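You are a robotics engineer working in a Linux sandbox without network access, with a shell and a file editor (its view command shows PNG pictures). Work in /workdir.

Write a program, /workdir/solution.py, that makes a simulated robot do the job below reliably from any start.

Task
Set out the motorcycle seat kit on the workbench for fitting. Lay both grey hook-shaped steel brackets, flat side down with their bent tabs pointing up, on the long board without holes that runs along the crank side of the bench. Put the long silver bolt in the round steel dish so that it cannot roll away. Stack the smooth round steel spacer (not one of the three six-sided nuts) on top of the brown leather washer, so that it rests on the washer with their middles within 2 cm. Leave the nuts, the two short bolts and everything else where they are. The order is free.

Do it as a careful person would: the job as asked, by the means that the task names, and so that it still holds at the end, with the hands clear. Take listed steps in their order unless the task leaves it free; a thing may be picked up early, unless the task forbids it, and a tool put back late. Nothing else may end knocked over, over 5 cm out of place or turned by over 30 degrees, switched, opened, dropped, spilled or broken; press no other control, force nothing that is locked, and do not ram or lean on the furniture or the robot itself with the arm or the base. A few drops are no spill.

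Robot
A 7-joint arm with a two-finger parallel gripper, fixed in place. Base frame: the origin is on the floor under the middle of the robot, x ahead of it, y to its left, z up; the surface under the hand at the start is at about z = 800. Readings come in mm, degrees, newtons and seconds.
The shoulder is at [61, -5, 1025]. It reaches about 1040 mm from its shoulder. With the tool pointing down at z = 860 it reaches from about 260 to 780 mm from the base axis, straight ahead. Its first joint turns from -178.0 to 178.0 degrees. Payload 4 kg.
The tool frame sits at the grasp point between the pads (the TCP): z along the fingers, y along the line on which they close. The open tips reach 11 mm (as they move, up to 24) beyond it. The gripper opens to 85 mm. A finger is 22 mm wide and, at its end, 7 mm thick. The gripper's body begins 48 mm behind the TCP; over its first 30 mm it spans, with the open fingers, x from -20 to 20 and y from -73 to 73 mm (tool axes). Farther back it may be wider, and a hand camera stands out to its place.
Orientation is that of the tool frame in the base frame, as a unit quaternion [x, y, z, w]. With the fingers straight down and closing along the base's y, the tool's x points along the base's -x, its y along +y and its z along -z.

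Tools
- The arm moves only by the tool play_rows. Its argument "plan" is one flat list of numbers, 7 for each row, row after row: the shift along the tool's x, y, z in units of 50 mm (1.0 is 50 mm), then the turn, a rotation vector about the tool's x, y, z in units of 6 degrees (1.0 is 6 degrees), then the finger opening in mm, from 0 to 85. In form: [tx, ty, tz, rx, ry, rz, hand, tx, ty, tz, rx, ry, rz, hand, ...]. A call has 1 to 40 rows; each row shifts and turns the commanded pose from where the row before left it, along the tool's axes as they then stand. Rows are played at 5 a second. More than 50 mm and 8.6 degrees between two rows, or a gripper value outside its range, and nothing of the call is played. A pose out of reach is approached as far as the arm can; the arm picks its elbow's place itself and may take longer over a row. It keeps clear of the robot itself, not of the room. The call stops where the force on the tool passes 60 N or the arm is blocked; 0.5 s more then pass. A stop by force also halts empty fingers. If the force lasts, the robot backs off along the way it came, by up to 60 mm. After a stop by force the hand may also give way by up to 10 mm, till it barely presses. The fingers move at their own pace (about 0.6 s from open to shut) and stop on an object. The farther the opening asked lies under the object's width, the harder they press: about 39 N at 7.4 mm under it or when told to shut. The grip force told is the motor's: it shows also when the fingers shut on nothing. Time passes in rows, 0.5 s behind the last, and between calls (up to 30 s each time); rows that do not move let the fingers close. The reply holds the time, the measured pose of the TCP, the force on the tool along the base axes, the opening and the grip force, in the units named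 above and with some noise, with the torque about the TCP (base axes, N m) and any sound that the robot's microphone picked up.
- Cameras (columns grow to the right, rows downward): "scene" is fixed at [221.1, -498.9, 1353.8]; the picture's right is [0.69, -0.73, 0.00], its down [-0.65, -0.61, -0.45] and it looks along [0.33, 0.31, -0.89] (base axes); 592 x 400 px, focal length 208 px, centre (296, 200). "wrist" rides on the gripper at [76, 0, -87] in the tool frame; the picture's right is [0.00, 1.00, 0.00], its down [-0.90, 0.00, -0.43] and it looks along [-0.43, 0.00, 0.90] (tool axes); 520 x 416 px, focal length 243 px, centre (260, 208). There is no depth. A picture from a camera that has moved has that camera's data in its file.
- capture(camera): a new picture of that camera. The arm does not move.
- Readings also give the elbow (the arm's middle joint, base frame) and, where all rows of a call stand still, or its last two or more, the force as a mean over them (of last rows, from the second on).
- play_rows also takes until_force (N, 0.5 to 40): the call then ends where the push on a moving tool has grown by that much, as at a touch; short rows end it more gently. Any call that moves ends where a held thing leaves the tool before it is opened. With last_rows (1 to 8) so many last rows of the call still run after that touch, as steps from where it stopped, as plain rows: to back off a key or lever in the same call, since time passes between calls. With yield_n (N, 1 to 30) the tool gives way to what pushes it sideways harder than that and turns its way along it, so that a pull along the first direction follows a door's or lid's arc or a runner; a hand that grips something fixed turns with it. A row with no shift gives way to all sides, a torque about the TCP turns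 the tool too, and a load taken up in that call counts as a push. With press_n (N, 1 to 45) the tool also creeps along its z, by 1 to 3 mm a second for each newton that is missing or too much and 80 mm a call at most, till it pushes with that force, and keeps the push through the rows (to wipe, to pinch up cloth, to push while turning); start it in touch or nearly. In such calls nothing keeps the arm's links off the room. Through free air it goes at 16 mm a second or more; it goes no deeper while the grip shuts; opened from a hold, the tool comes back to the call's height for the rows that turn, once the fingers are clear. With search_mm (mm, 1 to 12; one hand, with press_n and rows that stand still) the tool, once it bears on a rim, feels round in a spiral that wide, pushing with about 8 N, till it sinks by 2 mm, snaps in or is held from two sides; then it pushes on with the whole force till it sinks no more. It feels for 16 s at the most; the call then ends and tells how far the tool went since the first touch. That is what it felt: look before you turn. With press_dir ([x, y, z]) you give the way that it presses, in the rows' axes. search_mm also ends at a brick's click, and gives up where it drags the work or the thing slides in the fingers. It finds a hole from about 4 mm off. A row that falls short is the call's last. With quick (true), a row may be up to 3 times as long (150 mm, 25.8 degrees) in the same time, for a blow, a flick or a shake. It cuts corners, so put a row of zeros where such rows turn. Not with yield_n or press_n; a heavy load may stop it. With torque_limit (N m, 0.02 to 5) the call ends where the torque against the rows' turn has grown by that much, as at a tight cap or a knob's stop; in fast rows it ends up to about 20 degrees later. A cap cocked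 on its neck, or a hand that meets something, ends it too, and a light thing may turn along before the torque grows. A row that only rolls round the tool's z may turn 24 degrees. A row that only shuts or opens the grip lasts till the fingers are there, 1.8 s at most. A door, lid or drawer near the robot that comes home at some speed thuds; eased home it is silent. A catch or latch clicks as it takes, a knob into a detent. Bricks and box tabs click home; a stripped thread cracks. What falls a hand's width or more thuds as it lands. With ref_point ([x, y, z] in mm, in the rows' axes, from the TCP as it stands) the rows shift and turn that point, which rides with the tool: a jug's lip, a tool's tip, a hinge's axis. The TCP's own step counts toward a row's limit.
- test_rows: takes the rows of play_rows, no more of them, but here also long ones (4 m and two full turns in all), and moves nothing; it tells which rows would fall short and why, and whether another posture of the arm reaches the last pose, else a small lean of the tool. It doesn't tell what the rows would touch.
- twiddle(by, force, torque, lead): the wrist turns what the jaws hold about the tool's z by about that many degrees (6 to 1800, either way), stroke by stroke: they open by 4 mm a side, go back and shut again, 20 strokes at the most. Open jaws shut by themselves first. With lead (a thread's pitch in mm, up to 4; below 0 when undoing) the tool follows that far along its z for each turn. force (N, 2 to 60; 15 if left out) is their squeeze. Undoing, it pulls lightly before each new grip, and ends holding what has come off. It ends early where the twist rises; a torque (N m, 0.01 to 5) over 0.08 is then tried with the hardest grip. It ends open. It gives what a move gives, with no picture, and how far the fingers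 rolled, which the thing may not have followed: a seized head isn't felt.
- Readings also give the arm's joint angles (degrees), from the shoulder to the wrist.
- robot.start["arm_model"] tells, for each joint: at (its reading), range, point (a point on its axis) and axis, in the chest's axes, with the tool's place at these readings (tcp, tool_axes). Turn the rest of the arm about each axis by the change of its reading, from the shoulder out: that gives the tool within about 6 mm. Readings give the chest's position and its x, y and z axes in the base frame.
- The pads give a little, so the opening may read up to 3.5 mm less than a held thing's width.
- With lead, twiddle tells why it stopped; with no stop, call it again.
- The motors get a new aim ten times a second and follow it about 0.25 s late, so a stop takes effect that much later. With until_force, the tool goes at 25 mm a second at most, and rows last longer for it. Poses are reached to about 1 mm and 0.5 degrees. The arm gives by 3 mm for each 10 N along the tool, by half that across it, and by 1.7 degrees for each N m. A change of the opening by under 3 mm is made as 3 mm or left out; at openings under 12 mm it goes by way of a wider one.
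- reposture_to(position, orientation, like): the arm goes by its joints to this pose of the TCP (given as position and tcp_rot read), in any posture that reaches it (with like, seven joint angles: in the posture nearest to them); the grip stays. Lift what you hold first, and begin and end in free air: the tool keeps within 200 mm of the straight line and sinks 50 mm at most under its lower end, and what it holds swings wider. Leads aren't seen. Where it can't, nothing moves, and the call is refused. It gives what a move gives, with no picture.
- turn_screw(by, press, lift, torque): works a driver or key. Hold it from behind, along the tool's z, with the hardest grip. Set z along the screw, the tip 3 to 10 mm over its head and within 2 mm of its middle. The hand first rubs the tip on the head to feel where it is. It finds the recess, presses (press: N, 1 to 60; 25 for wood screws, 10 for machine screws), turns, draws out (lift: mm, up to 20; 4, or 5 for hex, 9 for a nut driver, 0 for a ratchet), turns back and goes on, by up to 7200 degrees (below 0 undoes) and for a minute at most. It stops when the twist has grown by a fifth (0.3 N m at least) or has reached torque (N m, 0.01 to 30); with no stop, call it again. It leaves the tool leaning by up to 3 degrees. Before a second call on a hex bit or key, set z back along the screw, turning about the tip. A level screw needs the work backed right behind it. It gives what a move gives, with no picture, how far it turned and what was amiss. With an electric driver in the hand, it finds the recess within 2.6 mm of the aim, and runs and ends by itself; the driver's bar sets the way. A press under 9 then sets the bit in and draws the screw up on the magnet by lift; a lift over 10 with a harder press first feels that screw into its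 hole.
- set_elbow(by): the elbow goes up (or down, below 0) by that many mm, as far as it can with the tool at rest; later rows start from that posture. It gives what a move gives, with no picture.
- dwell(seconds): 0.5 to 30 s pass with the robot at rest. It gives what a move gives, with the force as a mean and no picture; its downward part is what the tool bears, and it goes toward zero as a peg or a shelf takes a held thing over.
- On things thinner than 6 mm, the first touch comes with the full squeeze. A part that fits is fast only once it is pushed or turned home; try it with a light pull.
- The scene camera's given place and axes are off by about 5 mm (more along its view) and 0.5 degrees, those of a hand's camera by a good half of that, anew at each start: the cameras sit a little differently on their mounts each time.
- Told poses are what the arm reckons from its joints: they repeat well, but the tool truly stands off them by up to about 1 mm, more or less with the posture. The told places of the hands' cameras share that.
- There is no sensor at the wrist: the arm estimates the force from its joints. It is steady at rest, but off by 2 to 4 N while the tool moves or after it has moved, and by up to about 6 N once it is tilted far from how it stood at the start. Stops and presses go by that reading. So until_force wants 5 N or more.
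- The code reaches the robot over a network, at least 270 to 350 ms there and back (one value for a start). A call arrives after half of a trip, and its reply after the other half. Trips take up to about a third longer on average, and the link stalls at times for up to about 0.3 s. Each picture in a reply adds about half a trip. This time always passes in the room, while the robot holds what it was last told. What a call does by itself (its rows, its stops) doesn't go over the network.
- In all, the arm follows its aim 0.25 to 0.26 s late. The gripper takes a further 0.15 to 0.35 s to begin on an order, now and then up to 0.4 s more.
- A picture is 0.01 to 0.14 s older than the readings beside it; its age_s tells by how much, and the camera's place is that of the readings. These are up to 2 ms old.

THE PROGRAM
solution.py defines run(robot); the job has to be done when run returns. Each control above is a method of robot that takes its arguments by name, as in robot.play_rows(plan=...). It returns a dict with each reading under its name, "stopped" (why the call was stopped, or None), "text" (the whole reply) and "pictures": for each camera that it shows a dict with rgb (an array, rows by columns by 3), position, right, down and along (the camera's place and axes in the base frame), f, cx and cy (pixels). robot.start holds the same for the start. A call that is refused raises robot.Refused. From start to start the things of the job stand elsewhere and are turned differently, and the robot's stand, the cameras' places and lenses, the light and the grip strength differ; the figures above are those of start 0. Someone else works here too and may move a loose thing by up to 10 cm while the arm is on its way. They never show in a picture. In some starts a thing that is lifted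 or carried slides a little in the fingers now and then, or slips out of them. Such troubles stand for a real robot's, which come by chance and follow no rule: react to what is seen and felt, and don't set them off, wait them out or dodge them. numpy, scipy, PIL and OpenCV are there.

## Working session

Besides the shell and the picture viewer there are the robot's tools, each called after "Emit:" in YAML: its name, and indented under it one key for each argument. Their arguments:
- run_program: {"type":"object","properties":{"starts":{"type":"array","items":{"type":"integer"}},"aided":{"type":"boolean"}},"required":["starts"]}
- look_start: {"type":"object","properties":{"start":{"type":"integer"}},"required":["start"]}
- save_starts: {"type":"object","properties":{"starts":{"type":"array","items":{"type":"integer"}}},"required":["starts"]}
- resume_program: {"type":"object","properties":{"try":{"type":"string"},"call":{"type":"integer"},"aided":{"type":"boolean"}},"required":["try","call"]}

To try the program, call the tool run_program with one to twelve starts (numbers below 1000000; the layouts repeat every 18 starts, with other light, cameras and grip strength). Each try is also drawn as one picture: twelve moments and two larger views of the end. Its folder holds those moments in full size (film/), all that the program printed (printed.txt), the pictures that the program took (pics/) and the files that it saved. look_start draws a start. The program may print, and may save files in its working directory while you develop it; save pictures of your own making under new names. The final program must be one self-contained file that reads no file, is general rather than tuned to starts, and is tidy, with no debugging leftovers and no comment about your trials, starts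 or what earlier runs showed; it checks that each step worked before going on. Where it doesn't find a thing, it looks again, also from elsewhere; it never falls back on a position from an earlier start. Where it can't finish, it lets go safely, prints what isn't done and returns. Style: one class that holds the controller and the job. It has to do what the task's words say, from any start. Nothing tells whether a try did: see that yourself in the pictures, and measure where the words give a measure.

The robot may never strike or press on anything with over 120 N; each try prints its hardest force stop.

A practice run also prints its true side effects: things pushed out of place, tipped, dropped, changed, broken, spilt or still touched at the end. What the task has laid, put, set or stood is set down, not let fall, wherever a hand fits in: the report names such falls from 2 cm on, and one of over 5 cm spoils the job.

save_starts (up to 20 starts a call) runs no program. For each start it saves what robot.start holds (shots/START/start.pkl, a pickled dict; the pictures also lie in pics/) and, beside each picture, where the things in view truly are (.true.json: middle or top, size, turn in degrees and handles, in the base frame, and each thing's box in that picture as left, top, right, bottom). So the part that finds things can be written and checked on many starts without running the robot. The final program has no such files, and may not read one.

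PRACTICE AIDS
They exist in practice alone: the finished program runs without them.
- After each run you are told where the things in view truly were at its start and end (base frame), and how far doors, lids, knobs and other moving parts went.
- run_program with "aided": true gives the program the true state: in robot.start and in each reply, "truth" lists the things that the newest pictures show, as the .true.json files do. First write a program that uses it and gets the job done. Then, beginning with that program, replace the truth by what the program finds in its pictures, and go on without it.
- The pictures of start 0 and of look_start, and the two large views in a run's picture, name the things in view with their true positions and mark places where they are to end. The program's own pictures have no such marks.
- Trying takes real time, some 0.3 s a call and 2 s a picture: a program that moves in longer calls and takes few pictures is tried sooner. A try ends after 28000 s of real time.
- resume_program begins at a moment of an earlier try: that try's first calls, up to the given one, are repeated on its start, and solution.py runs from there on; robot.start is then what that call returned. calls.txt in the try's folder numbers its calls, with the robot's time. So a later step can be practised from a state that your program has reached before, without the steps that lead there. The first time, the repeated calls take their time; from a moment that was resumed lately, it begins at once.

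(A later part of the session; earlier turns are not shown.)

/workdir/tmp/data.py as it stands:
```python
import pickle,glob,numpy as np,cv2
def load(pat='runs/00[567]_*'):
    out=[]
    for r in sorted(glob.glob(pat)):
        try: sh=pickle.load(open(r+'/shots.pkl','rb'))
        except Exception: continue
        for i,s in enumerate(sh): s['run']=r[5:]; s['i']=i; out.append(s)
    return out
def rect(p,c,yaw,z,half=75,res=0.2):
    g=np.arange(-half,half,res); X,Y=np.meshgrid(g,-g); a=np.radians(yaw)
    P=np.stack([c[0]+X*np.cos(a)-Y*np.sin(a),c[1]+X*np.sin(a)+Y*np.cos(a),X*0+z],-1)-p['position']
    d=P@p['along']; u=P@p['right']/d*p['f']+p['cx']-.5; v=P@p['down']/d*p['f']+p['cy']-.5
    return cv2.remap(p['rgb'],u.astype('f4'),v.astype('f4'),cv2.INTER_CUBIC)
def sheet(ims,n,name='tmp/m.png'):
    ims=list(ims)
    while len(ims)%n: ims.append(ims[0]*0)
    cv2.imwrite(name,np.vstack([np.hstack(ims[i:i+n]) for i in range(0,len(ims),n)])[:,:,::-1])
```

View /workdir/tmp/m.png

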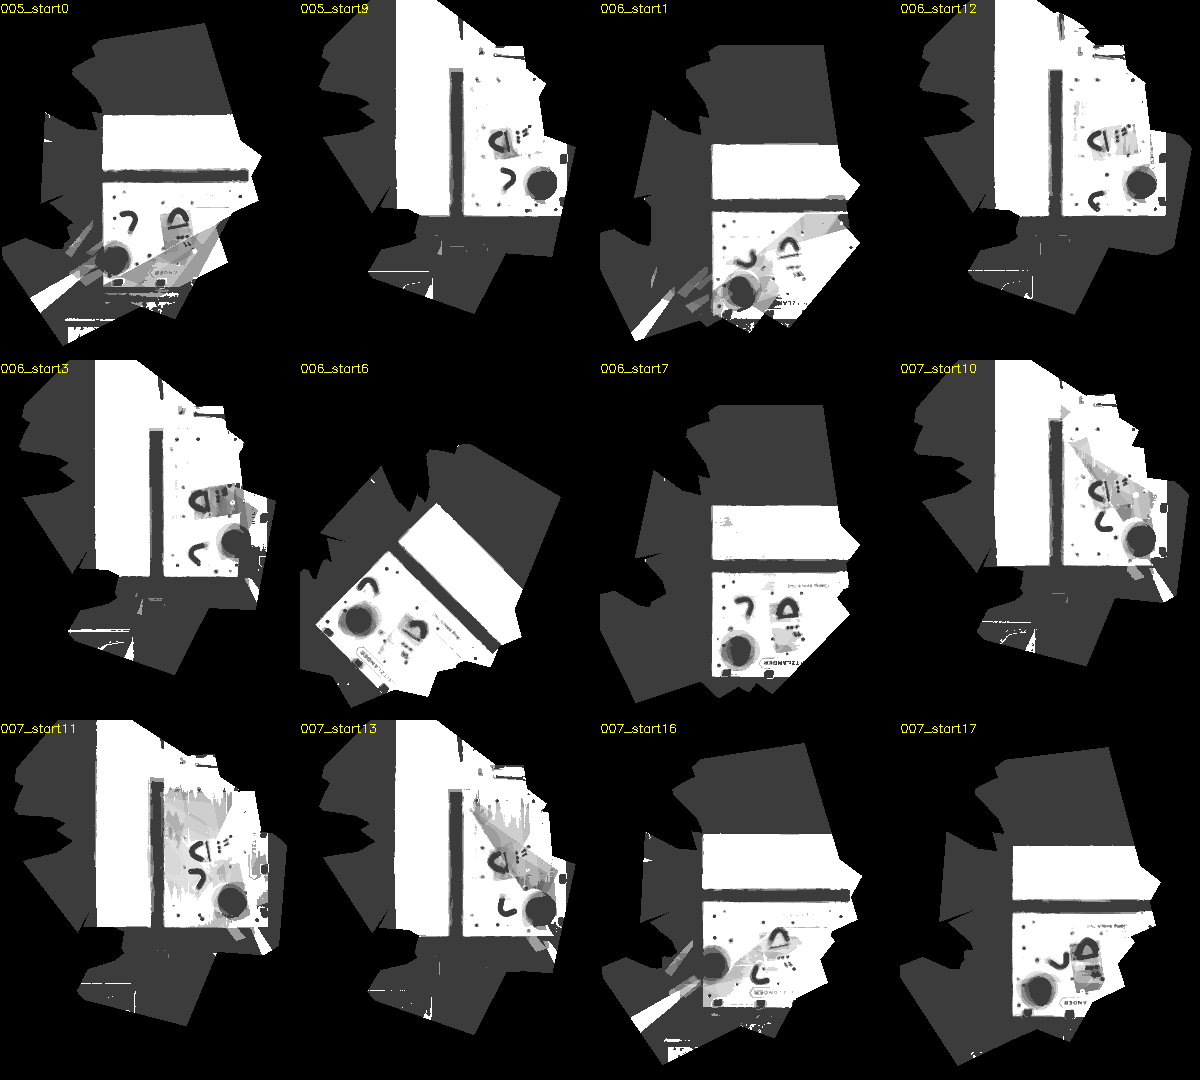

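```bash
cd /workdir; ls; ls tmp; cat tmp/aided.py
```

```text
pics
runs
shots
solution.py
start0
tmp
aided.py
cal.py
data.py
ev.py
ev_leather_washer.pkl
ev_left_seat_bracket.pkl
ev_long_bolt.pkl
ev_right_seat_bracket.pkl
ev_steel_parts_dish.pkl
ev_steel_spacer.pkl
lg.sh
m.png
m.py
mont.py
mont2.py
r.py
rf.py
rf_leath.pkl
rf_steel.pkl
rq.py
scene0.png
scene1.png
scene2.png
shape.py
show.py
vis.py
wrist0.png
wrist1.png
import numpy as np, pickle, time
from scipy.spatial.transform import Rotation as Rot
CAM=np.array([76.,0,-87]); TOP=800.
HOOKS={'left seat bracket':np.array([(-41.5,14.2),(-34.7,1.5),(-27.8,-11.1),(-19,-22.3),(-6.4,-29.0),(8,-28.6),(19.9,-20.6),(27.8,-8.8),(33.5,4.4),(39.3,17.6)]),
'right seat bracket':np.array([(39.2,32),(41,16.8),(42.8,1.5),(41.9,-13.8),(33.7,-26.7),(20.2,-34.2),(5,-34.4),(-9,-28),(-22.5,-20.6),(-36,-13.5)])}
def wrap(a): return (a+180)%360-180
def unit(a): return np.array([np.cos(np.radians(a)),np.sin(np.radians(a))])
def ang(v): return np.degrees(np.arctan2(v[1],v[0]))
def turn(P,a):
    c,s=unit(a); return np.asarray(P)@np.array([[c,s],[-s,c]])
def frame(h,lean,side=0): return Rot.from_euler('ZXY',[h,180,lean],degrees=True).as_matrix()@Rot.from_euler('x',side,degrees=True).as_matrix()
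def ext(w): return 11+.94*(np.sqrt(57.15**2-(w/2-4.9)**2)-43.04)
AX=np.array([60.,0]); SH=np.array([60,0,1025.])
def span(p): return np.linalg.norm(p[:3]-309.5*frame(*p[3:])[:,2]-SH)
class C:
    def __init__(s,r):
        s.r=r; s.st=r.start; s.truth={}; s.note(r.start); s.shots=[]; s.w=85; s.rng=np.random.default_rng(int(r.start['pictures']['scene']['rgb'].sum())); s.log=[]
    def note(s,o):
        if 'position' in o: s.st=o
        for t in o.get('truth',[]) or []:
            s.truth[t['name']]=t
    def say(s,*a):
        print(*a,file=open('log.txt','a'))
    def go(s,goal,w=None,step=45,**k):
        if w is not None: s.w=w
        goal=np.array(goal,float)
        def polar(p):
            d=p[:2]-AX; return np.array([ang(d),np.hypot(*d),p[2],wrap(p[3]-ang(d)),p[4],p[5]])
        a,b=polar(s.pose),polar(goal)
        n=int(max(1,np.ceil(np.linalg.norm([np.radians(b[0]-a[0])*max(a[1],b[1]),b[1]-a[1],b[2]-a[2]])/step),np.ceil(np.linalg.norm([b[0]-a[0]+b[3]-a[3],b[4]-a[4],b[5]-a[5]])/7.5)))
        p0,R0=s.cmd; rows=[]
        for t in np.arange(1,n+1)/n:
            q=a+(b-a)*t; p=np.r_[AX+q[1]*unit(q[0]),q[2]]; R=frame(q[0]+q[3],q[4],q[5])
            rows.append(np.r_[R0.T@(p-p0)/50,Rot.from_matrix(R0.T@R).as_rotvec(degrees=True)/6,s.w]); p0,R0=p,R
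        for i in range(0,n,40):
            s.note(s.r.play_rows(plan=np.ravel(rows[i:i+40]).tolist(),**k))
            if s.st['stopped']: break
        s.pose=goal.copy()
        e=np.array(s.st['position'])-goal[:3]
        s.cmd=p0,R0
        if s.st['stopped']:
            if 'measured' in s.st['stopped']:
                h,l,d=Rot.from_quat(s.st['tcp_rot']).as_euler('ZYX',degrees=True); s.pose=np.r_[s.st['position'],h,-l,wrap(d-180)]
            else: s.pose[2]=s.st['position'][2]
            s.cmd=s.pose[:3].copy(),frame(*s.pose[3:])
        s.say('go',goal.round(1),n,'err',e.round(1),s.st['stopped'] and s.st['stopped'][:52],'w',s.st['width'],s.st['grip_force'],s.st['force'],s.st['joint angles'],s.st.get('sound',''))
        return s.st['stopped']
    def shot(s,tag):
        o=s.r.capture(camera='wrist'); s.note(o)
        s.shots.append(dict(tag=tag,pic=o['pictures']['wrist'],pos=s.st['position'],rot=s.st['tcp_rot'],width=s.st['width'],truth=dict(s.truth),seen=o['truth']))
    def view(s,xy,h,rel=0,lean=10):
        d=np.array(xy)-AX
        for l,back in [(lean,0),(18,0),(25,0),(25,.15),(25,.3),(30,.4),(35,.6),(35,.8)]:
            hd=ang(d)+(rel if l==lean else 0)
            p=np.r_[np.r_[xy-unit(hd)*back*h,TOP+h]-frame(hd,l)@CAM,hd,l,0]
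            if span(p)<712: break
        return p
    def at(s,n): t=s.truth[n]; return np.array(t.get('centre',t.get('top'))[:2])
    def look(s,n,h=190,rel=0):
        for k in range(3):
            xy=s.at(n); s.go(s.view(xy,h,rel)); s.shot(n)
            if np.linalg.norm(s.at(n)-xy)<5: break
            s.say('MOVED',n,xy,s.at(n))
    def tcp(s,xy,hd,lean,w,clear):
        R=frame(hd,lean); tip=R@[-5.5*np.clip(lean/20,-1,1),0,ext(w)]
        low=ext(w)*np.cos(np.radians(lean))+11*abs(np.sin(np.radians(lean)))
        return np.r_[xy-tip[:2],TOP+clear+low,hd,lean,0]
    def plan(s,sites,w,dest):
        best=None
        for xy,hd,c in sites:
            rel=wrap(hd-ang(xy-AX))
            if abs(rel)>140: continue
            for lean in range(0,40,3):
                if span(s.tcp(xy,hd,lean,w,45))<715 and (dest is None or span(s.tcp(dest,ang(dest-AX),lean,w,50))<715):
                    cost=c+lean+abs(rel)*.02
                    if best is None or cost<best[0]: best=cost,xy,hd,lean
                    break
        return best[1:]
    def rel(s,n):
        t=s.truth[n]; d=np.array(t['centre'])-s.st['position']
        s.say('REL',n,turn(d[:2],-s.pose[3]).round(),d[2].round(),round(wrap(t['yaw']-s.pose[3])),t['tilt'],t['foot_top_z'],s.st['width'],n in [q['name'] for q in s.shots[-1]['seen']])
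    def up(s,dz,**k): return s.go(s.pose+[0,0,dz,0,0,0],**k)
    def pick(s,n,xy,hd,lean,w,wo):
        b=s.at(n); s.go(s.tcp(xy,hd,lean,w,70),wo); s.shot('hover '+n)
        if np.linalg.norm(s.at(n)-b)>5: s.say('MOVED hover',n,b,s.at(n)); return True
        s.go(s.tcp(xy,hd,lean,wo,8),step=20)
        g=s.tcp(xy,hd,lean,wo,0)
        s.go(s.tcp(xy,hd,lean,wo,-12),step=1.5,until_force=5)
        dz=s.st['position'][2]-g[2]; s.say('TOUCH',n,'wo',wo,'lean',lean,'dz',round(dz,1))
        s.go(s.tcp(xy,hd,lean,w,dz+1.))
        s.up(0,w=0); s.grip=s.pose[2]-TOP
        s.say('GRIP',n,s.st['width'])
        r=s.up(45,step=12); s.shot('held '+n); s.rel(n); return r
    def put(s,n,xy,hd,lean,w,dz,wo):
        p=s.tcp(xy,hd,lean,w,0); p[2]=TOP+s.grip+dz
        if s.go(p+[0,0,max(52,dz+35)-dz,0,0,0],step=30): return True
        s.shot('over '+n); s.rel(n)
        s.go(p+[0,0,10,0,0,0],step=15)
        s.go(p-[0,0,14,0,0,0],step=1.5,until_force=6); s.say('DOWN',n,round(s.st['position'][2]-p[2],1))
        s.up(0,w=wo); s.up(70,step=20); s.up(0,w=85)
        s.look(n); s.say('PUT',n,[s.truth[n][k] for k in('centre','tilt','foot_top_z')])
def run(robot):
    c=C(robot)
    try: job(c,robot)
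    finally: pickle.dump(c.shots,open('shots.pkl','wb'))
def job(c,robot):
    c.shots.append(dict(tag='start',pic=robot.start['pictures']['wrist'],width=85,truth=dict(c.truth),seen=robot.start['truth']))
    b=c.at('left seat bracket'); az=ang(b-AX)
    p=c.view(AX+unit(az)*520,480,lean=18)
    c.note(robot.reposture_to(position=p[:3].tolist(),orientation=Rot.from_matrix(frame(*p[3:])).as_quat().tolist(),like=[az,20,0,60,0,70,0])); c.pose=p; c.cmd=p[:3],frame(*p[3:])
    c.shot('overview')
    for da,r in((-35,500),(25,330),(45,520)):
        c.go(c.view(AX+unit(az+da)*r,480,lean=18 if r>400 else 10)); c.shot('overview')
    byaw=c.truth['left seat bracket']['yaw']; byaw=round(byaw/45)*45
    for o in ((0,130),(0,-10),(220,20),(220,170)):
        c.go(c.view(b+turn(o,byaw)+c.rng.normal(0,25,2),290)); c.shot('scan')
    names=['left seat bracket','right seat bracket','long bolt','leather washer','steel spacer','steel parts dish']
    for n in names[2:]: c.look(n,rel=c.rng.uniform(-60,60),h=230 if 'dish' in n else 190)
    t=c.truth['bench front strip']; u=unit(t['yaw']); mid=np.array(t['top'][:2])
    slots=[mid+u*k for k in range(-530,531,10)]; slots=[q for q in slots if np.linalg.norm(q-AX)>340]
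    def lost(n):
        c.up(30); c.up(0,w=85); c.look(n,h=260); c.say('LOST',c.truth[n])
    for n in names[:2]:
      dest=min(slots,key=lambda q:np.linalg.norm(q-c.at(n))); slots=[q for q in slots if np.linalg.norm(q-dest)>170]
      for k in range(3):
        c.look(n); t=c.truth[n]; L=turn(HOOKS[n],t['yaw'])+c.at(n); ctr=c.at(n)
        if t['tilt']>10 or t['foot_top_z'][0]<790: break
        a=ang(L[9]-L[8]); sites=[(L[9]+unit(a)*2,a+f,0) for f in(0,180)]
        xy,hd,lean=c.plan(sites,26,None)
        if c.pick(n,xy,hd,lean,26,42): lost(n); continue
        hd2=ang(dest-AX)+np.clip(wrap(hd-ang(dest-AX)),-100,100)
        if c.put(n,dest+turn(xy-ctr,hd2-hd),hd2,lean,26,0,40): lost(n); continue
        break
    def dest(m,lean,w,h,back):
        for k in range(3):
            d=c.at(m); a=ang(d-AX)
            if c.go(c.tcp(d-back*unit(a),a,lean,w,h),step=30): return None
            c.shot('dest '+m)
            if np.linalg.norm(d-c.at(m))<5: break
            c.say('MOVED dest',m,d,c.at(m))
        return c.at(m)
    n='long bolt'
    for k in range(3):
        c.look(n); t=c.truth[n]
        if t['foot_top_z'][0]<790 or t['foot_top_z'][0]>806: break
        xy,hd,lean=c.plan([(c.at(n),t['yaw']+90+f,0) for f in(0,180)],8,c.at(names[5]))
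        if c.pick(n,xy,hd,lean,8,24): lost(n); continue
        c.up(12); d=dest(names[5],lean,8,60,40)
        if d is None or c.put(n,d,ang(d-AX),lean,8,13,24): lost(n); continue
        break
    n='steel spacer'
    for k in range(3):
        c.look(n); t=c.truth[n]
        if t['foot_top_z'][0]<790 or 20<t['tilt']<160: break
        xy,hd,lean=c.plan([(c.at(n),ang(c.at(n)-AX),0)],18,c.at(names[3]))
        if c.pick(n,xy,hd,lean,18,36): lost(n); continue
        c.up(10); d=dest(names[3],lean,18,50,45)
        if d is None or c.put(n,d,ang(d-AX),lean,18,5,30): lost(n); continue
        break
    c.up(60)
    c.go(c.view((c.at(names[3])+c.at(names[5]))/2,330)); c.shot('final')
```

```bash
cd /workdir; cat tmp/vis.py; echo ------; cat tmp/cal.py
```

```text
import numpy as np, cv2
from types import SimpleNamespace as NS
from scipy.interpolate import CubicSpline
from scipy.ndimage import map_coordinates, maximum_filter
from scipy.optimize import minimize
TOP=800.
def unit(a): a=np.radians(a); return np.stack([np.cos(a),np.sin(a)],-1)
def bearing(v): v=np.asarray(v); return np.degrees(np.arctan2(v[...,1],v[...,0]))
def turned(P,a): c,s=unit(a); return np.asarray(P,float)@np.array([[c,s],[-s,c]])
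def ring(*radii,n=32): return np.vstack([r*unit(np.arange(n)*360/n) for r in radii])
OPEN=[(0,305),(75,300),(115,250),(140,236),(188,236),(190,285),(165,345),(260,345),(260,416),(0,416)]
SHUT=[(0,380),(135,275),(175,275),(190,224),(260,224),(260,416),(0,416)]
def clear_mask(width):
    m=np.ones((416,520),'u1'); cv2.fillPoly(m,[np.array(OPEN if width>75 else SHUT)],0); m&=m[:,::-1]; m[:2]=0; m[:,:2]=0; m[:,-2:]=0
    return m
def hook(spine,widths):
    spine=np.array(spine,float); k=np.arange(len(spine)); t=np.linspace(0,k[-1],36)
    c=CubicSpline(k,spine); mid=c(t); a=bearing(c(t,1)); half=np.interp(t,k,widths)/2
    cap=a[0]+np.linspace(110,250,9)
    base=np.vstack([mid,mid,np.tile(mid[0],(9,1))]); n=unit(np.r_[a+90,a-90,cap]); h=np.r_[half,half,[half[0]-.8]*9][:,None]
    eye=ring(1,n=8)
    return NS(z=804,edge=np.vstack([base+n*h,mid[0]+4.3*eye]),normal=bearing(np.vstack([n,eye])),inner=base+n*(h-4),outer=base+n*(h+5),colour='steel',step=6,sym=360,res=2.)
def round_(z,radii,inner,outer,colour,res,n=32):
    e=ring(*radii,n=n); return NS(z=z,edge=e,normal=bearing(e),inner=ring(*inner,n=n),outer=ring(*outer,n=n),colour=colour,step=360,sym=360,res=res)
def bolt():
    x=np.arange(-42,49,3.); pair=lambda x,y:np.vstack([np.c_[x,x*0+y],np.c_[x,x*0-y]])
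    tip=np.c_[[50,50,50,-50,-50,-50],[-2,0,2,-4,0,4]]; head=pair(np.array([-48.5,-46.5]),6.9)
    return NS(z=805.5,edge=np.vstack([pair(x,4),head,tip,tip]),normal=np.r_[[90]*(2*len(x)+4),[0]*12],
        inner=np.vstack([pair(x,1.8),pair(np.array([-48.,-46]),4.5)]),outer=np.vstack([pair(x,8),pair(np.array([-57.,-55,55,57]),2),pair(np.array([-57.,-55,55,57]),.5)]),colour='steel',step=4,sym=360,res=1.)
T={'left seat bracket':hook([(-41.5,14.2),(-34.7,1.5),(-27.8,-11.1),(-19,-22.3),(-6.4,-29.0),(8,-28.6),(19.9,-20.6),(27.8,-8.8),(33.5,4.4),(39.3,17.6)],[25,25,25,26,27,26.5,25.5,25.5,25.5,25.5]),
'right seat bracket':hook([(39.2,32),(41,16.8),(42.8,1.5),(41.9,-13.8),(33.7,-26.7),(20.2,-34.2),(5,-34.4),(-9,-28),(-22.5,-20.6),(-36,-13.5)],[28,28.5,28,27.3,25.5,25,26,26,26,26]),
'long bolt':bolt(),
'steel parts dish':round_(842,[74.5],[45,66],[84],'steel',2.,90),
'steel spacer':round_(811,[9,4.3],[6,7.3],[12,13.5],'steel',1.),
'leather washer':round_(805,[12,4.5],[6.5,8.2,10],[14.5,16],'red',1.)}
def top_view(pic,mask,lo,hi,z,res):
    X,Y=np.meshgrid(np.arange(lo[0],hi[0],res),np.arange(lo[1],hi[1],res))
    P=np.stack([X,Y,np.full_like(X,z)],-1)-pic['position']; d=np.maximum(P@pic['along'],1)
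    u=(P@pic['right']/d*pic['f']+pic['cx']-.5).astype('f4'); v=(P@pic['down']/d*pic['f']+pic['cy']-.5).astype('f4')
    rgb=pic['rgb'].astype('f4'); px=(pic['position'][2]-z)/pic['f']
    if res>1.3*px: rgb=cv2.GaussianBlur(rgb,(0,0),.4*res/px)
    rgb=cv2.remap(rgb,u,v,cv2.INTER_LINEAR,borderMode=cv2.BORDER_REPLICATE)
    ok=(cv2.remap(mask,u,v,cv2.INTER_NEAREST)>0)&(np.hypot(P[...,0],P[...,1])<-1.2*P[...,2])
    return NS(rgb=rgb,ok=ok,lo=np.array(lo,float),res=res,px=px)
def features(v):
    sg=.8*max(1,v.px/v.res)
    r,g,b=cv2.GaussianBlur(v.rgb,(0,0),.7*sg).transpose(2,0,1); m=(r+g+b)/3+8
    yellow=(r-b)/m; red=(r-2*g+b)/m; lum=np.log(m)
    xx=yy=xy=0
    for ch,k in((lum,1),(yellow,1),(red,2.5)):
        gy,gx=np.gradient(cv2.GaussianBlur(ch,(0,0),.5*sg)*k*sg/.8); xx=xx+gx*gx; yy=yy+gy*gy; xy=xy+gx*gy
    w=v.ok/(xx+yy+.07**2)
    v.cos,v.sin=(xx-yy)*w,2*xy*w
    v.steel=(np.clip(1.3-abs(yellow)/.4,0,1)-.5)*v.ok
    v.red=np.clip(np.minimum(red+.0,yellow-.35),-.2,.4)*2.5*v.ok
    v.lum=lum; v.yellow=yellow
    return v
def terms(t,yaw):
    a=np.radians(2*(t.normal+yaw)); e=turned(t.edge,yaw)
    w=np.r_[np.full(len(t.inner),1/len(t.inner)),np.full(len(t.outer),-1/len(t.outer))]
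    return [('cos',e,np.cos(a)/len(a)),('sin',e,np.sin(a)/len(a)),(t.colour,turned(np.vstack([t.inner,t.outer]),yaw),w)]
def sample(v,name,P):
    q=(P-v.lo)/v.res; return map_coordinates(getattr(v,name),[q[:,1],q[:,0]],order=1)
def parts(v,t,pose): 
    s=[sample(v,n,P+pose[:2])@w for n,P,w in terms(t,pose[2])]; return s[0]+s[1],s[2]
def search(v,t,n=4):
    R=int(np.linalg.norm(t.outer,axis=1).max()/v.res)+2; best=None
    for yaw in np.arange(0,t.sym,t.step):
        s=0
        for name,P,w in terms(t,yaw):
            k=np.zeros((2*R+1,)*2,'f4'); q=np.round(P/v.res).astype(int)+R; np.add.at(k,(q[:,1],q[:,0]),w)
            s=s+cv2.filter2D(getattr(v,name).astype('f4'),-1,k,borderType=cv2.BORDER_CONSTANT)
        if best is None: best,arg=s,np.zeros_like(s)
        else: arg[s>best]=yaw; best=np.maximum(best,s)
    ys,xs=np.nonzero((best==maximum_filter(best,R))&(best>.2)); o=np.argsort(-best[ys,xs])[:n]
    return [np.r_[v.lo+v.res*np.array([xs[i],ys[i]]),arg[ys[i],xs[i]]] for i in o]
def refine(v,t,pose):
    r=minimize(lambda p:-sum(parts(v,t,p)),pose,method='Nelder-Mead',options=dict(initial_simplex=pose+np.vstack([np.zeros(3),np.diag([1,1,2.])]),xatol=.1,fatol=.002))
    return r.x
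def footprint(pic,z=TOP):
    h=pic['position'][2]-z; c=pic['position'][:2]; return c-1.2*h,c+1.2*h
def detect(pic,width,t,n=4):
    m=clear_mask(width); lo,hi=footprint(pic); v=top_view(pic,m,lo,hi,t.z,8.)
    ys,xs=np.nonzero(v.ok); lo,hi=lo+8*np.array([xs.min(),ys.min()])-8,lo+8*np.array([xs.max(),ys.max()])+8
    v=features(top_view(pic,m,lo,hi,t.z,max(t.res,.7*v.px)))
    out=[]
    for p in search(v,t,n):
        R=np.linalg.norm(t.outer,axis=1).max()+12
        f=features(top_view(pic,m,p[:2]-R,p[:2]+R,t.z,.7*v.px)); p=refine(f,t,p); out.append((p,parts(f,t,p),f))
    return sorted(out,key=lambda o:-sum(o[1]))
------
import sys; sys.path.insert(0,'/workdir/tmp')
from data import *; from vis import *
from scipy.optimize import least_squares
from scipy.spatial.transform import Rotation as Rot
import itertools
def axes(p): return np.array([p['right'],p['down'],p['along']]).T
def corrected(p,m):
    A=axes(p); B=A@Rot.from_rotvec(m[3:],degrees=True).as_matrix()
    return dict(p,position=p['position']+A@m[:3],right=B[:,0],down=B[:,1],along=B[:,2])
def ties(a,b):
    mid=(a['position']+b['position'])/2; h=mid[2]-TOP; res=h/a['f']; M=clear_mask(85)
    V=[top_view(p,M,mid[:2]-h,mid[:2]+h,TOP,res) for p in(a,b)]; G=[]; ok=True
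    for v in V:
        l=np.log(v.rgb.mean(-1)+8); d=cv2.GaussianBlur(l,(0,0),1)-cv2.GaussianBlur(l,(0,0),5)
        G.append((128+120*np.tanh(d*5)).astype('u1')); r,g,bb=cv2.GaussianBlur(v.rgb,(0,0),4).transpose(2,0,1); ok=ok&v.ok&((r-bb)>.5*g)
    ok=cv2.erode(ok.astype('u1'),np.ones((15,15)))
    p=cv2.goodFeaturesToTrack(G[0],150,.03,10,mask=ok,blockSize=7)
    if p is None: return np.zeros((0,2)),np.zeros((0,2))
    q,s1,_=cv2.calcOpticalFlowPyrLK(G[0],G[1],p,None,winSize=(21,21),maxLevel=2)
    back,s2,_=cv2.calcOpticalFlowPyrLK(G[1],G[0],q,None,winSize=(21,21),maxLevel=2)
    k=(s1&s2).ravel().astype(bool)&(np.linalg.norm(back-p,axis=2).ravel()<.4)
    return V[0].lo+res*p[k,0],V[0].lo+res*q[k,0]
def moved(p,P,m):
    c=corrected(p,m); d=(np.c_[P,np.full(len(P),TOP)]-p['position'])@axes(p)@axes(c).T
    return c['position'][:2]+d[:,:2]*((TOP-c['position'][2])/d[:,2:])
def calibrate(pics):
    L=[(a,b,*ties(a,b)) for a,b in itertools.combinations(pics,2) if np.linalg.norm(a['position']-b['position'])<300]
    def f(m): return np.concatenate([(moved(a,P,m)-moved(b,Q,m)).ravel() for a,b,P,Q in L]+[m/[4,4,4,.4,.4,.4]])
    m=np.zeros(6)
    for sc in(4,.7): m=least_squares(f,m,loss='cauchy',f_scale=sc).x
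    r=f(m); return m,len(r)//2,np.median(abs(r))
if __name__=='__main__':
  S=load()
  for run in sorted({s['run'] for s in S}):
    X=[s for s in S if s['run']==run]
    out=run+' '
    for sel in ([s for s in X[:9] if s['tag']=='scan'],[s for s in X[:14] if s['tag'] not in('start','overview')]):
      m,n,med=calibrate([s['pic'] for s in sel]); E=[];E0=[]
      for s in X:
        if s['tag'] in('steel spacer','leather washer') and s['truth'][s['tag']]['foot_top_z'][0]<803 and s['i']<len(X)-4:
            c=np.array(s['truth'][s['tag']]['centre'][:2])
            for e,p in((E0,s['pic']),(E,corrected(s['pic'],m))):
                t=T[s['tag']]; f=features(top_view(p,clear_mask(85),c-25,c+25,t.z,.6)); q=refine(f,t,search(f,t,1)[0]); e.append(np.linalg.norm(q[:2]-c))
      out+=f'{m.round(1)} n{n} {med:.2f} raw {max(E0):.1f} cal {max(E):.1f} | '
    print(out)
```

```bash
cd /workdir; cat tmp/rf.py; echo ------; cat tmp/rq.py; echo -----; cat tmp/data.py; echo ------; cat tmp/m.py; echo -----; cat tmp/ev.py
```

```text
import sys,pickle; sys.path.insert(0,'/workdir/tmp')
from data import *; from vis import *
from multiprocessing import Pool
cv2.setNumThreads(1)
S=load(sys.argv[1] if len(sys.argv)>1 else 'runs/00[567]_*')
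U=unit(np.arange(24)*15.); A2=np.radians(np.arange(24)*30.)
def feats(v,c,n):
    ro,ri=(9,4.3) if 'spacer' in n else (12,4.5)
    at=lambda name,r:sample(v,name,c+r*U)
    edge=lambda r:at('cos',r)*np.cos(A2)+at('sin',r)*np.sin(A2)
    a,b,mid=ri+1.6,ro-1.6,(ri+ro)/2; o=ro+3
    col='steel' if 'spacer' in n else 'red'
    r,g,bb=v.rgb.transpose(2,0,1); v.hue=((g-bb)/np.maximum(r-bb,5)).astype('f4')
    L=at('lum',mid)
    return dict(eo=edge(ro).mean(),ei=edge(ri).mean(),col=np.percentile(at(col,mid),25),con=np.median(at(col,mid)-at(col,o)),con25=np.percentile(at(col,mid)-at(col,o),25),
      core=np.median(L)-np.median(at('lum',2.2)),corecol=np.median(at(col,mid))-np.median(at(col,2)),rad=np.median(abs(at('lum',a)-at('lum',b))),rough=np.mean(abs(L-np.roll(L,2))),
      lum=np.median(L-at('lum',o)),hue=np.median(at('hue',mid)),yel=np.median(at('yellow',mid)),off=np.hypot(*(c-v.cam[:2]))/(v.cam[2]-800))
def one(a):
    i,n=a; s=S[i]; tr=s['truth'].get(n); out=[]
    if tr is None: return out
    c=np.array(tr['centre'][:2]); sp=s['truth']['steel spacer']
    for pose,(e,col),f in detect(s['pic'],s['width'],T[n],10):
        ok=np.linalg.norm(pose[:2]-c)<9
        if sp['foot_top_z'][0]>803 and np.linalg.norm(pose[:2]-sp['centre'][:2])<15 and (n=='leather washer' or sp['foot_top_z'][0]>808): continue
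        f.okf=f.ok.astype('f4')
        if sample(f,'okf',pose[:2]+T[n].outer).mean()<.9: continue
        f.cam=s['pic']['position']; out.append(dict(feats(f,pose[:2],n),ok=ok,i=i,pose=pose,h=f.cam[2]-800,e=e,c=col))
    return out
if __name__=='__main__':
  for n in('steel spacer','leather washer'):
    idx=[i for i,s in enumerate(S) if not s['tag'].startswith(('held','over ','hover','start','overview'))]
    with Pool(2) as P: R=sum(P.map(one,[(i,n) for i in idx]),[])
    pickle.dump(R,open('tmp/rf_%s.pkl'%n[:5],'wb'))
    for nm,sel in(('nadir',lambda r:r['h']<250 and r['off']<.45),('rest',lambda r:not(r['h']<250 and r['off']<.45))):
      tp=[r for r in R if r['ok'] and sel(r)]; fp=[r for r in R if not r['ok'] and sel(r) and r['e']+r['c']>.7]
      print(n,nm,len(tp),len(fp))
      for k in list(tp[0])[:12]: print('  %8s'%k,np.percentile([r[k] for r in tp],[0,5,50,95,100]).round(2),np.percentile([r[k] for r in fp],[0,5,50,95,100]).round(2))
------
import pickle,numpy as np
Q={'steel':lambda r:min(r['eo'],r['ei'])+.4*r['con25']+.3*np.clip(r['core'],-1,1)-1.5*(r['rad']+r['rough']),
'leath':lambda r:min(r['eo'],r['ei'])+2.5*np.clip(r['con25'],-.3,.3)-1.5*(r['rad']+r['rough'])-max(0,-.5-r['lum'])-3*max(0,.27-r['hue'])}
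for n,q in Q.items():
    R=pickle.load(open(f'/workdir/tmp/rf_{n}.pkl','rb'))
    for nm,sel in(('nadir',lambda r:r['h']<250 and r['off']<.45),('rest',lambda r:not(r['h']<250 and r['off']<.45))):
        tp=sorted((round(float(q(r)),2),r['i']) for r in R if r['ok'] and sel(r)); fp=sorted(((round(float(q(r)),2),r['i']) for r in R if not r['ok'] and sel(r)),reverse=True)
        print(n,nm,'true',tp[:5],tp[len(tp)//2],'false',fp[:6])
-----
import pickle,glob,numpy as np,cv2
def load(pat='runs/00[567]_*'):
    out=[]
    for r in sorted(glob.glob(pat)):
        try: sh=pickle.load(open(r+'/shots.pkl','rb'))
        except Exception: continue
        for i,s in enumerate(sh): s['run']=r[5:]; s['i']=i; out.append(s)
    return out
def rect(p,c,yaw,z,half=75,res=0.2):
    g=np.arange(-half,half,res); X,Y=np.meshgrid(g,-g); a=np.radians(yaw)
    P=np.stack([c[0]+X*np.cos(a)-Y*np.sin(a),c[1]+X*np.sin(a)+Y*np.cos(a),X*0+z],-1)-p['position']
    d=P@p['along']; u=P@p['right']/d*p['f']+p['cx']-.5; v=P@p['down']/d*p['f']+p['cy']-.5
    return cv2.remap(p['rgb'],u.astype('f4'),v.astype('f4'),cv2.INTER_CUBIC)
def sheet(ims,n,name='tmp/m.png'):
    ims=list(ims)
    while len(ims)%n: ims.append(ims[0]*0)
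    cv2.imwrite(name,np.vstack([np.hstack(ims[i:i+n]) for i in range(0,len(ims),n)])[:,:,::-1])
------
import pickle,sys,numpy as np,cv2
ims=[]
for a in sys.argv[1:]:
    r,idx=a.split(':'); sh=pickle.load(open('runs/'+r+'/shots.pkl','rb'))
    for i in idx.split(','):
        for s in ([sh[int(i)]] if i.lstrip('-').isdigit() else [s for s in sh if s['tag'].startswith(i)]):
            im=s['pic']['rgb'].copy(); cv2.putText(im,r[4:]+' '+s['tag'],(3,410),0,.5,(255,255,0)); ims.append(im)
while len(ims)%3: ims.append(ims[0]*0)
cv2.imwrite('tmp/m.png',np.vstack([np.hstack(ims[i:i+3]) for i in range(0,len(ims),3)])[:,:,::-1])
-----
import sys,time,pickle; sys.path.insert(0,'/workdir/tmp')
from data import *; from vis import *
from multiprocessing import Pool
cv2.setNumThreads(1)
S=load(sys.argv[2] if len(sys.argv)>2 else 'runs/00[567]_*')
def cls(s):
    h=s['pic']['position'][2]-800; return 'high' if h>400 else 'mid' if h>250 else 'near'
def one(a):
    i,n=a; s=S[i]; t=T[n]; tr=s['truth'].get(n); res=[]
    if tr is None: return []
    c=np.array(tr['centre'][:2]); p=s['pic']
    v=top_view(p,clear_mask(s['width']),c-100,c+100,t.z,2.); v.okf=v.ok.astype('f4'); yaw=tr['yaw']+(-90 if n=='long bolt' else 0)
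    vis=sample(v,'okf',turned(t.edge,yaw)+c).mean() if any(q['name']==n for q in s['seen']) else 0
    plain=abs(tr['foot_top_z'][0]-800)<3.5
    hit=False
    for pose,(e,col),f in detect(p,s['width'],t):
        ok=np.linalg.norm(pose[:2]-c)<9; hit|=ok
        if not plain and np.linalg.norm(pose[:2]-c)<60: continue
        res.append(dict(i=i,n=n,cls=cls(s),ok=ok,e=e,c=col,pose=pose,vis=vis,err=pose[:2]-c,dyaw=(pose[2]-yaw+180)%360-180))
    if not hit and vis>.9 and plain: res.append(dict(i=i,n=n,cls=cls(s),ok=True,e=0,c=0,pose=np.r_[c,yaw],vis=vis,err=np.zeros(2),dyaw=0))
    return res
if __name__=='__main__':
  for n in [k for k in T if any(a in k for a in sys.argv[1].split(','))]:
    idx=[i for i,s in enumerate(S) if not s['tag'].startswith(('held','over ','hover','start')) and (s['tag'] in('overview','scan','final') or n in s['tag'] or (n[:4] in('stee','leat') and n!='steel parts dish'))]
    if n=='long bolt': idx=[i for i in idx if S[i]['tag']!='overview']
    t0=time.time()
    with Pool(2) as P: R=sum(P.map(one,[(i,n) for i in idx]),[])
    pickle.dump(R,open('tmp/ev_%s.pkl'%n.replace(' ','_'),'wb'))
    print(n,'%.2f s/pic'%((time.time()-t0)*2/len(idx)))
    for c in('high','mid','near'):
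        tp=[r for r in R if r['cls']==c and r['ok'] and r['vis']>.9]; fp=[r for r in R if r['cls']==c and not r['ok']]
        if not tp: continue
        f=lambda r:'%.2f+%.2f'%(r['e'],r['c']); tp.sort(key=lambda r:r['e']+r['c']); fp.sort(key=lambda r:-r['e']-r['c'])
        print(' ',c,len(tp),'true low',[f(r) for r in tp[:4]],'med',f(tp[len(tp)//2]),'false',[f(r) for r in fp[:4]],'err',np.abs([r['err'] for r in tp]).max().round(1),np.percentile(np.abs([r['dyaw'] for r in tp]),[50,100]).round(1) if T[n].step<360 else '')
```

```bash
cd /workdir; ls runs; python3 tmp/m.py "005_start9:start,1,2,5,6,7,held,dest,-1" ; python3 - <<'E'
import pickle
sh=pickle.load(open('/workdir/runs/005_start9/shots.pkl','rb'))
print([s['tag'] for s in sh])
for k,v in sh[-1]['truth'].items(): print(v)
E
```

```text
002_start1
003_start2
003_start4
004_start2
004_start4
005_start0
005_start9
006_start1
006_start12
006_start13
006_start16
006_start17
006_start3
006_start6
006_start7
007_start10
007_start11
007_start13
007_start16
007_start17
007_start8
['start', 'overview', 'overview', 'overview', 'overview', 'scan', 'scan', 'scan', 'scan', 'long bolt', 'leather washer', 'steel spacer', 'steel parts dish', 'left seat bracket', 'hover left seat bracket', 'held left seat bracket', 'over left seat bracket', 'left seat bracket', 'right seat bracket', 'hover right seat bracket', 'held right seat bracket', 'over right seat bracket', 'right seat bracket', 'long bolt', 'hover long bolt', 'held long bolt', 'dest', 'over long bolt', 'long bolt', 'steel spacer', 'hover steel spacer', 'held steel spacer', 'dest', 'over steel spacer', 'steel spacer']
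{'name': 'right seat bracket', 'centre': [311.0, 417.0, 816.0], 'size': [113.0, 91.0, 32.0], 'yaw': 69.0, 'tilt': 0, 'foot_top_z': [800.0, 832.0]}
{'name': 'bench front strip', 'top': [310.0, 346.0, 800.0], 'size': [1240.0, 260.0], 'yaw': -90.0}
{'name': 'left seat bracket', 'centre': [310.0, 233.0, 816.0], 'size': [111.0, 83.0, 32.0], 'yaw': -90.0, 'tilt': 0, 'foot_top_z': [800.0, 832.0]}
{'name': 'long bolt', 'centre': [891.0, -127.0, 819.0], 'size': [15.0, 13.0, 100.0], 'yaw': 82.0, 'tilt': 92, 'foot_top_z': [811.0, 827.0]}
{'name': 'steel parts dish', 'centre': [891.0, -126.0, 821.0], 'size': [150.0, 146.0, 42.0], 'yaw': 6.0, 'tilt': 0, 'foot_top_z': [800.0, 842.0]}
{'name': 'steel spacer', 'centre': [883.0, 159.0, 810.0], 'size': [18.0, 18.0, 11.0], 'yaw': 148.0, 'tilt': 0, 'foot_top_z': [805.0, 816.0]}
{'name': 'leather washer', 'centre': [878.0, 157.0, 803.0], 'size': [24.0, 24.0, 4.0], 'yaw': 25.0, 'tilt': 0, 'foot_top_z': [800.0, 805.0]}
{'name': 'vice jaw', 'centre': [576.0, 83.0, 789.0], 'moves': 'slides', 'axis': [-1.0, 0.0, 0.0], 'now': 0.0, 'shut_open': [-2.0, 65.0]}
{'name': 'zip bag', 'centre': [787.0, 88.0, 800.0], 'corners': [[919.0, 32.0, 801.0], [895.0, 183.0, 800.0], [650.0, 144.0, 801.0], [675.0, -8.0, 801.0]], 'top_z': 802.0, 'own_corners': [[650.0, 144.0, 801.0], [675.0, -8.0, 801.0], [919.0, 32.0, 801.0], [895.0, 183.0, 800.0]], 'lies_open': 1.0}
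{'name': 'lock nut', 'centre': [788.0, 88.0, 805.0], 'size': [15.0, 13.0, 9.0], 'yaw': -70.0, 'tilt': 0, 'foot_top_z': [800.0, 809.0]}
{'name': 'short bolt', 'centre': [823.0, 123.0, 806.0], 'size': [15.0, 13.0, 23.0], 'yaw': -60.0, 'tilt': 99, 'foot_top_z': [797.0, 814.0]}
{'name': 'left vice crank', 'centre': [253.0, 399.0, 739.0], 'handles': [[119.0, 399.0, 698.0]], 'moves': 'turns', 'axis': [-1.0, 0.0, 0.0], 'pivot': [186.0, 399.0, 754.0], 'now': 0.0, 'shut_open': [-144.0, 4680.0]}
{'name': 'bench dog', 'centre': [1009.0, 379.0, 796.0], 'size': [44.0, 27.0, 41.0], 'yaw': -90.0, 'tilt': 0, 'foot_top_z': [776.0, 817.0]}
{'name': 'sanding block', 'centre': [525.0, 805.0, 815.0], 'size': [110.0, 62.0, 30.0], 'yaw': -82.0, 'tilt': 0, 'foot_top_z': [800.0, 830.0]}
{'name': 'wire brush', 'centre': [685.0, 635.0, 820.0], 'size': [266.0, 30.0, 40.0], 'yaw': 1.0, 'tilt': 0, 'foot_top_z': [800.0, 840.0], 'handles': [[609.0, 634.0, 833.0]]}
{'name': 'thirteen millimetre spanner', 'centre': [750.0, 512.0, 804.0], 'size': [174.0, 30.0, 9.0], 'yaw': -4.0, 'tilt': 1, 'foot_top_z': [798.0, 809.0], 'handles': [[751.0, 511.0, 804.0]]}
{'name': 'ratchet', 'centre': [745.0, 565.0, 816.0], 'size': [199.0, 34.0, 32.0], 'yaw': 4.0, 'tilt': 0, 'foot_top_z': [800.0, 832.0], 'handles': [[692.0, 561.0, 812.0]]}
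```

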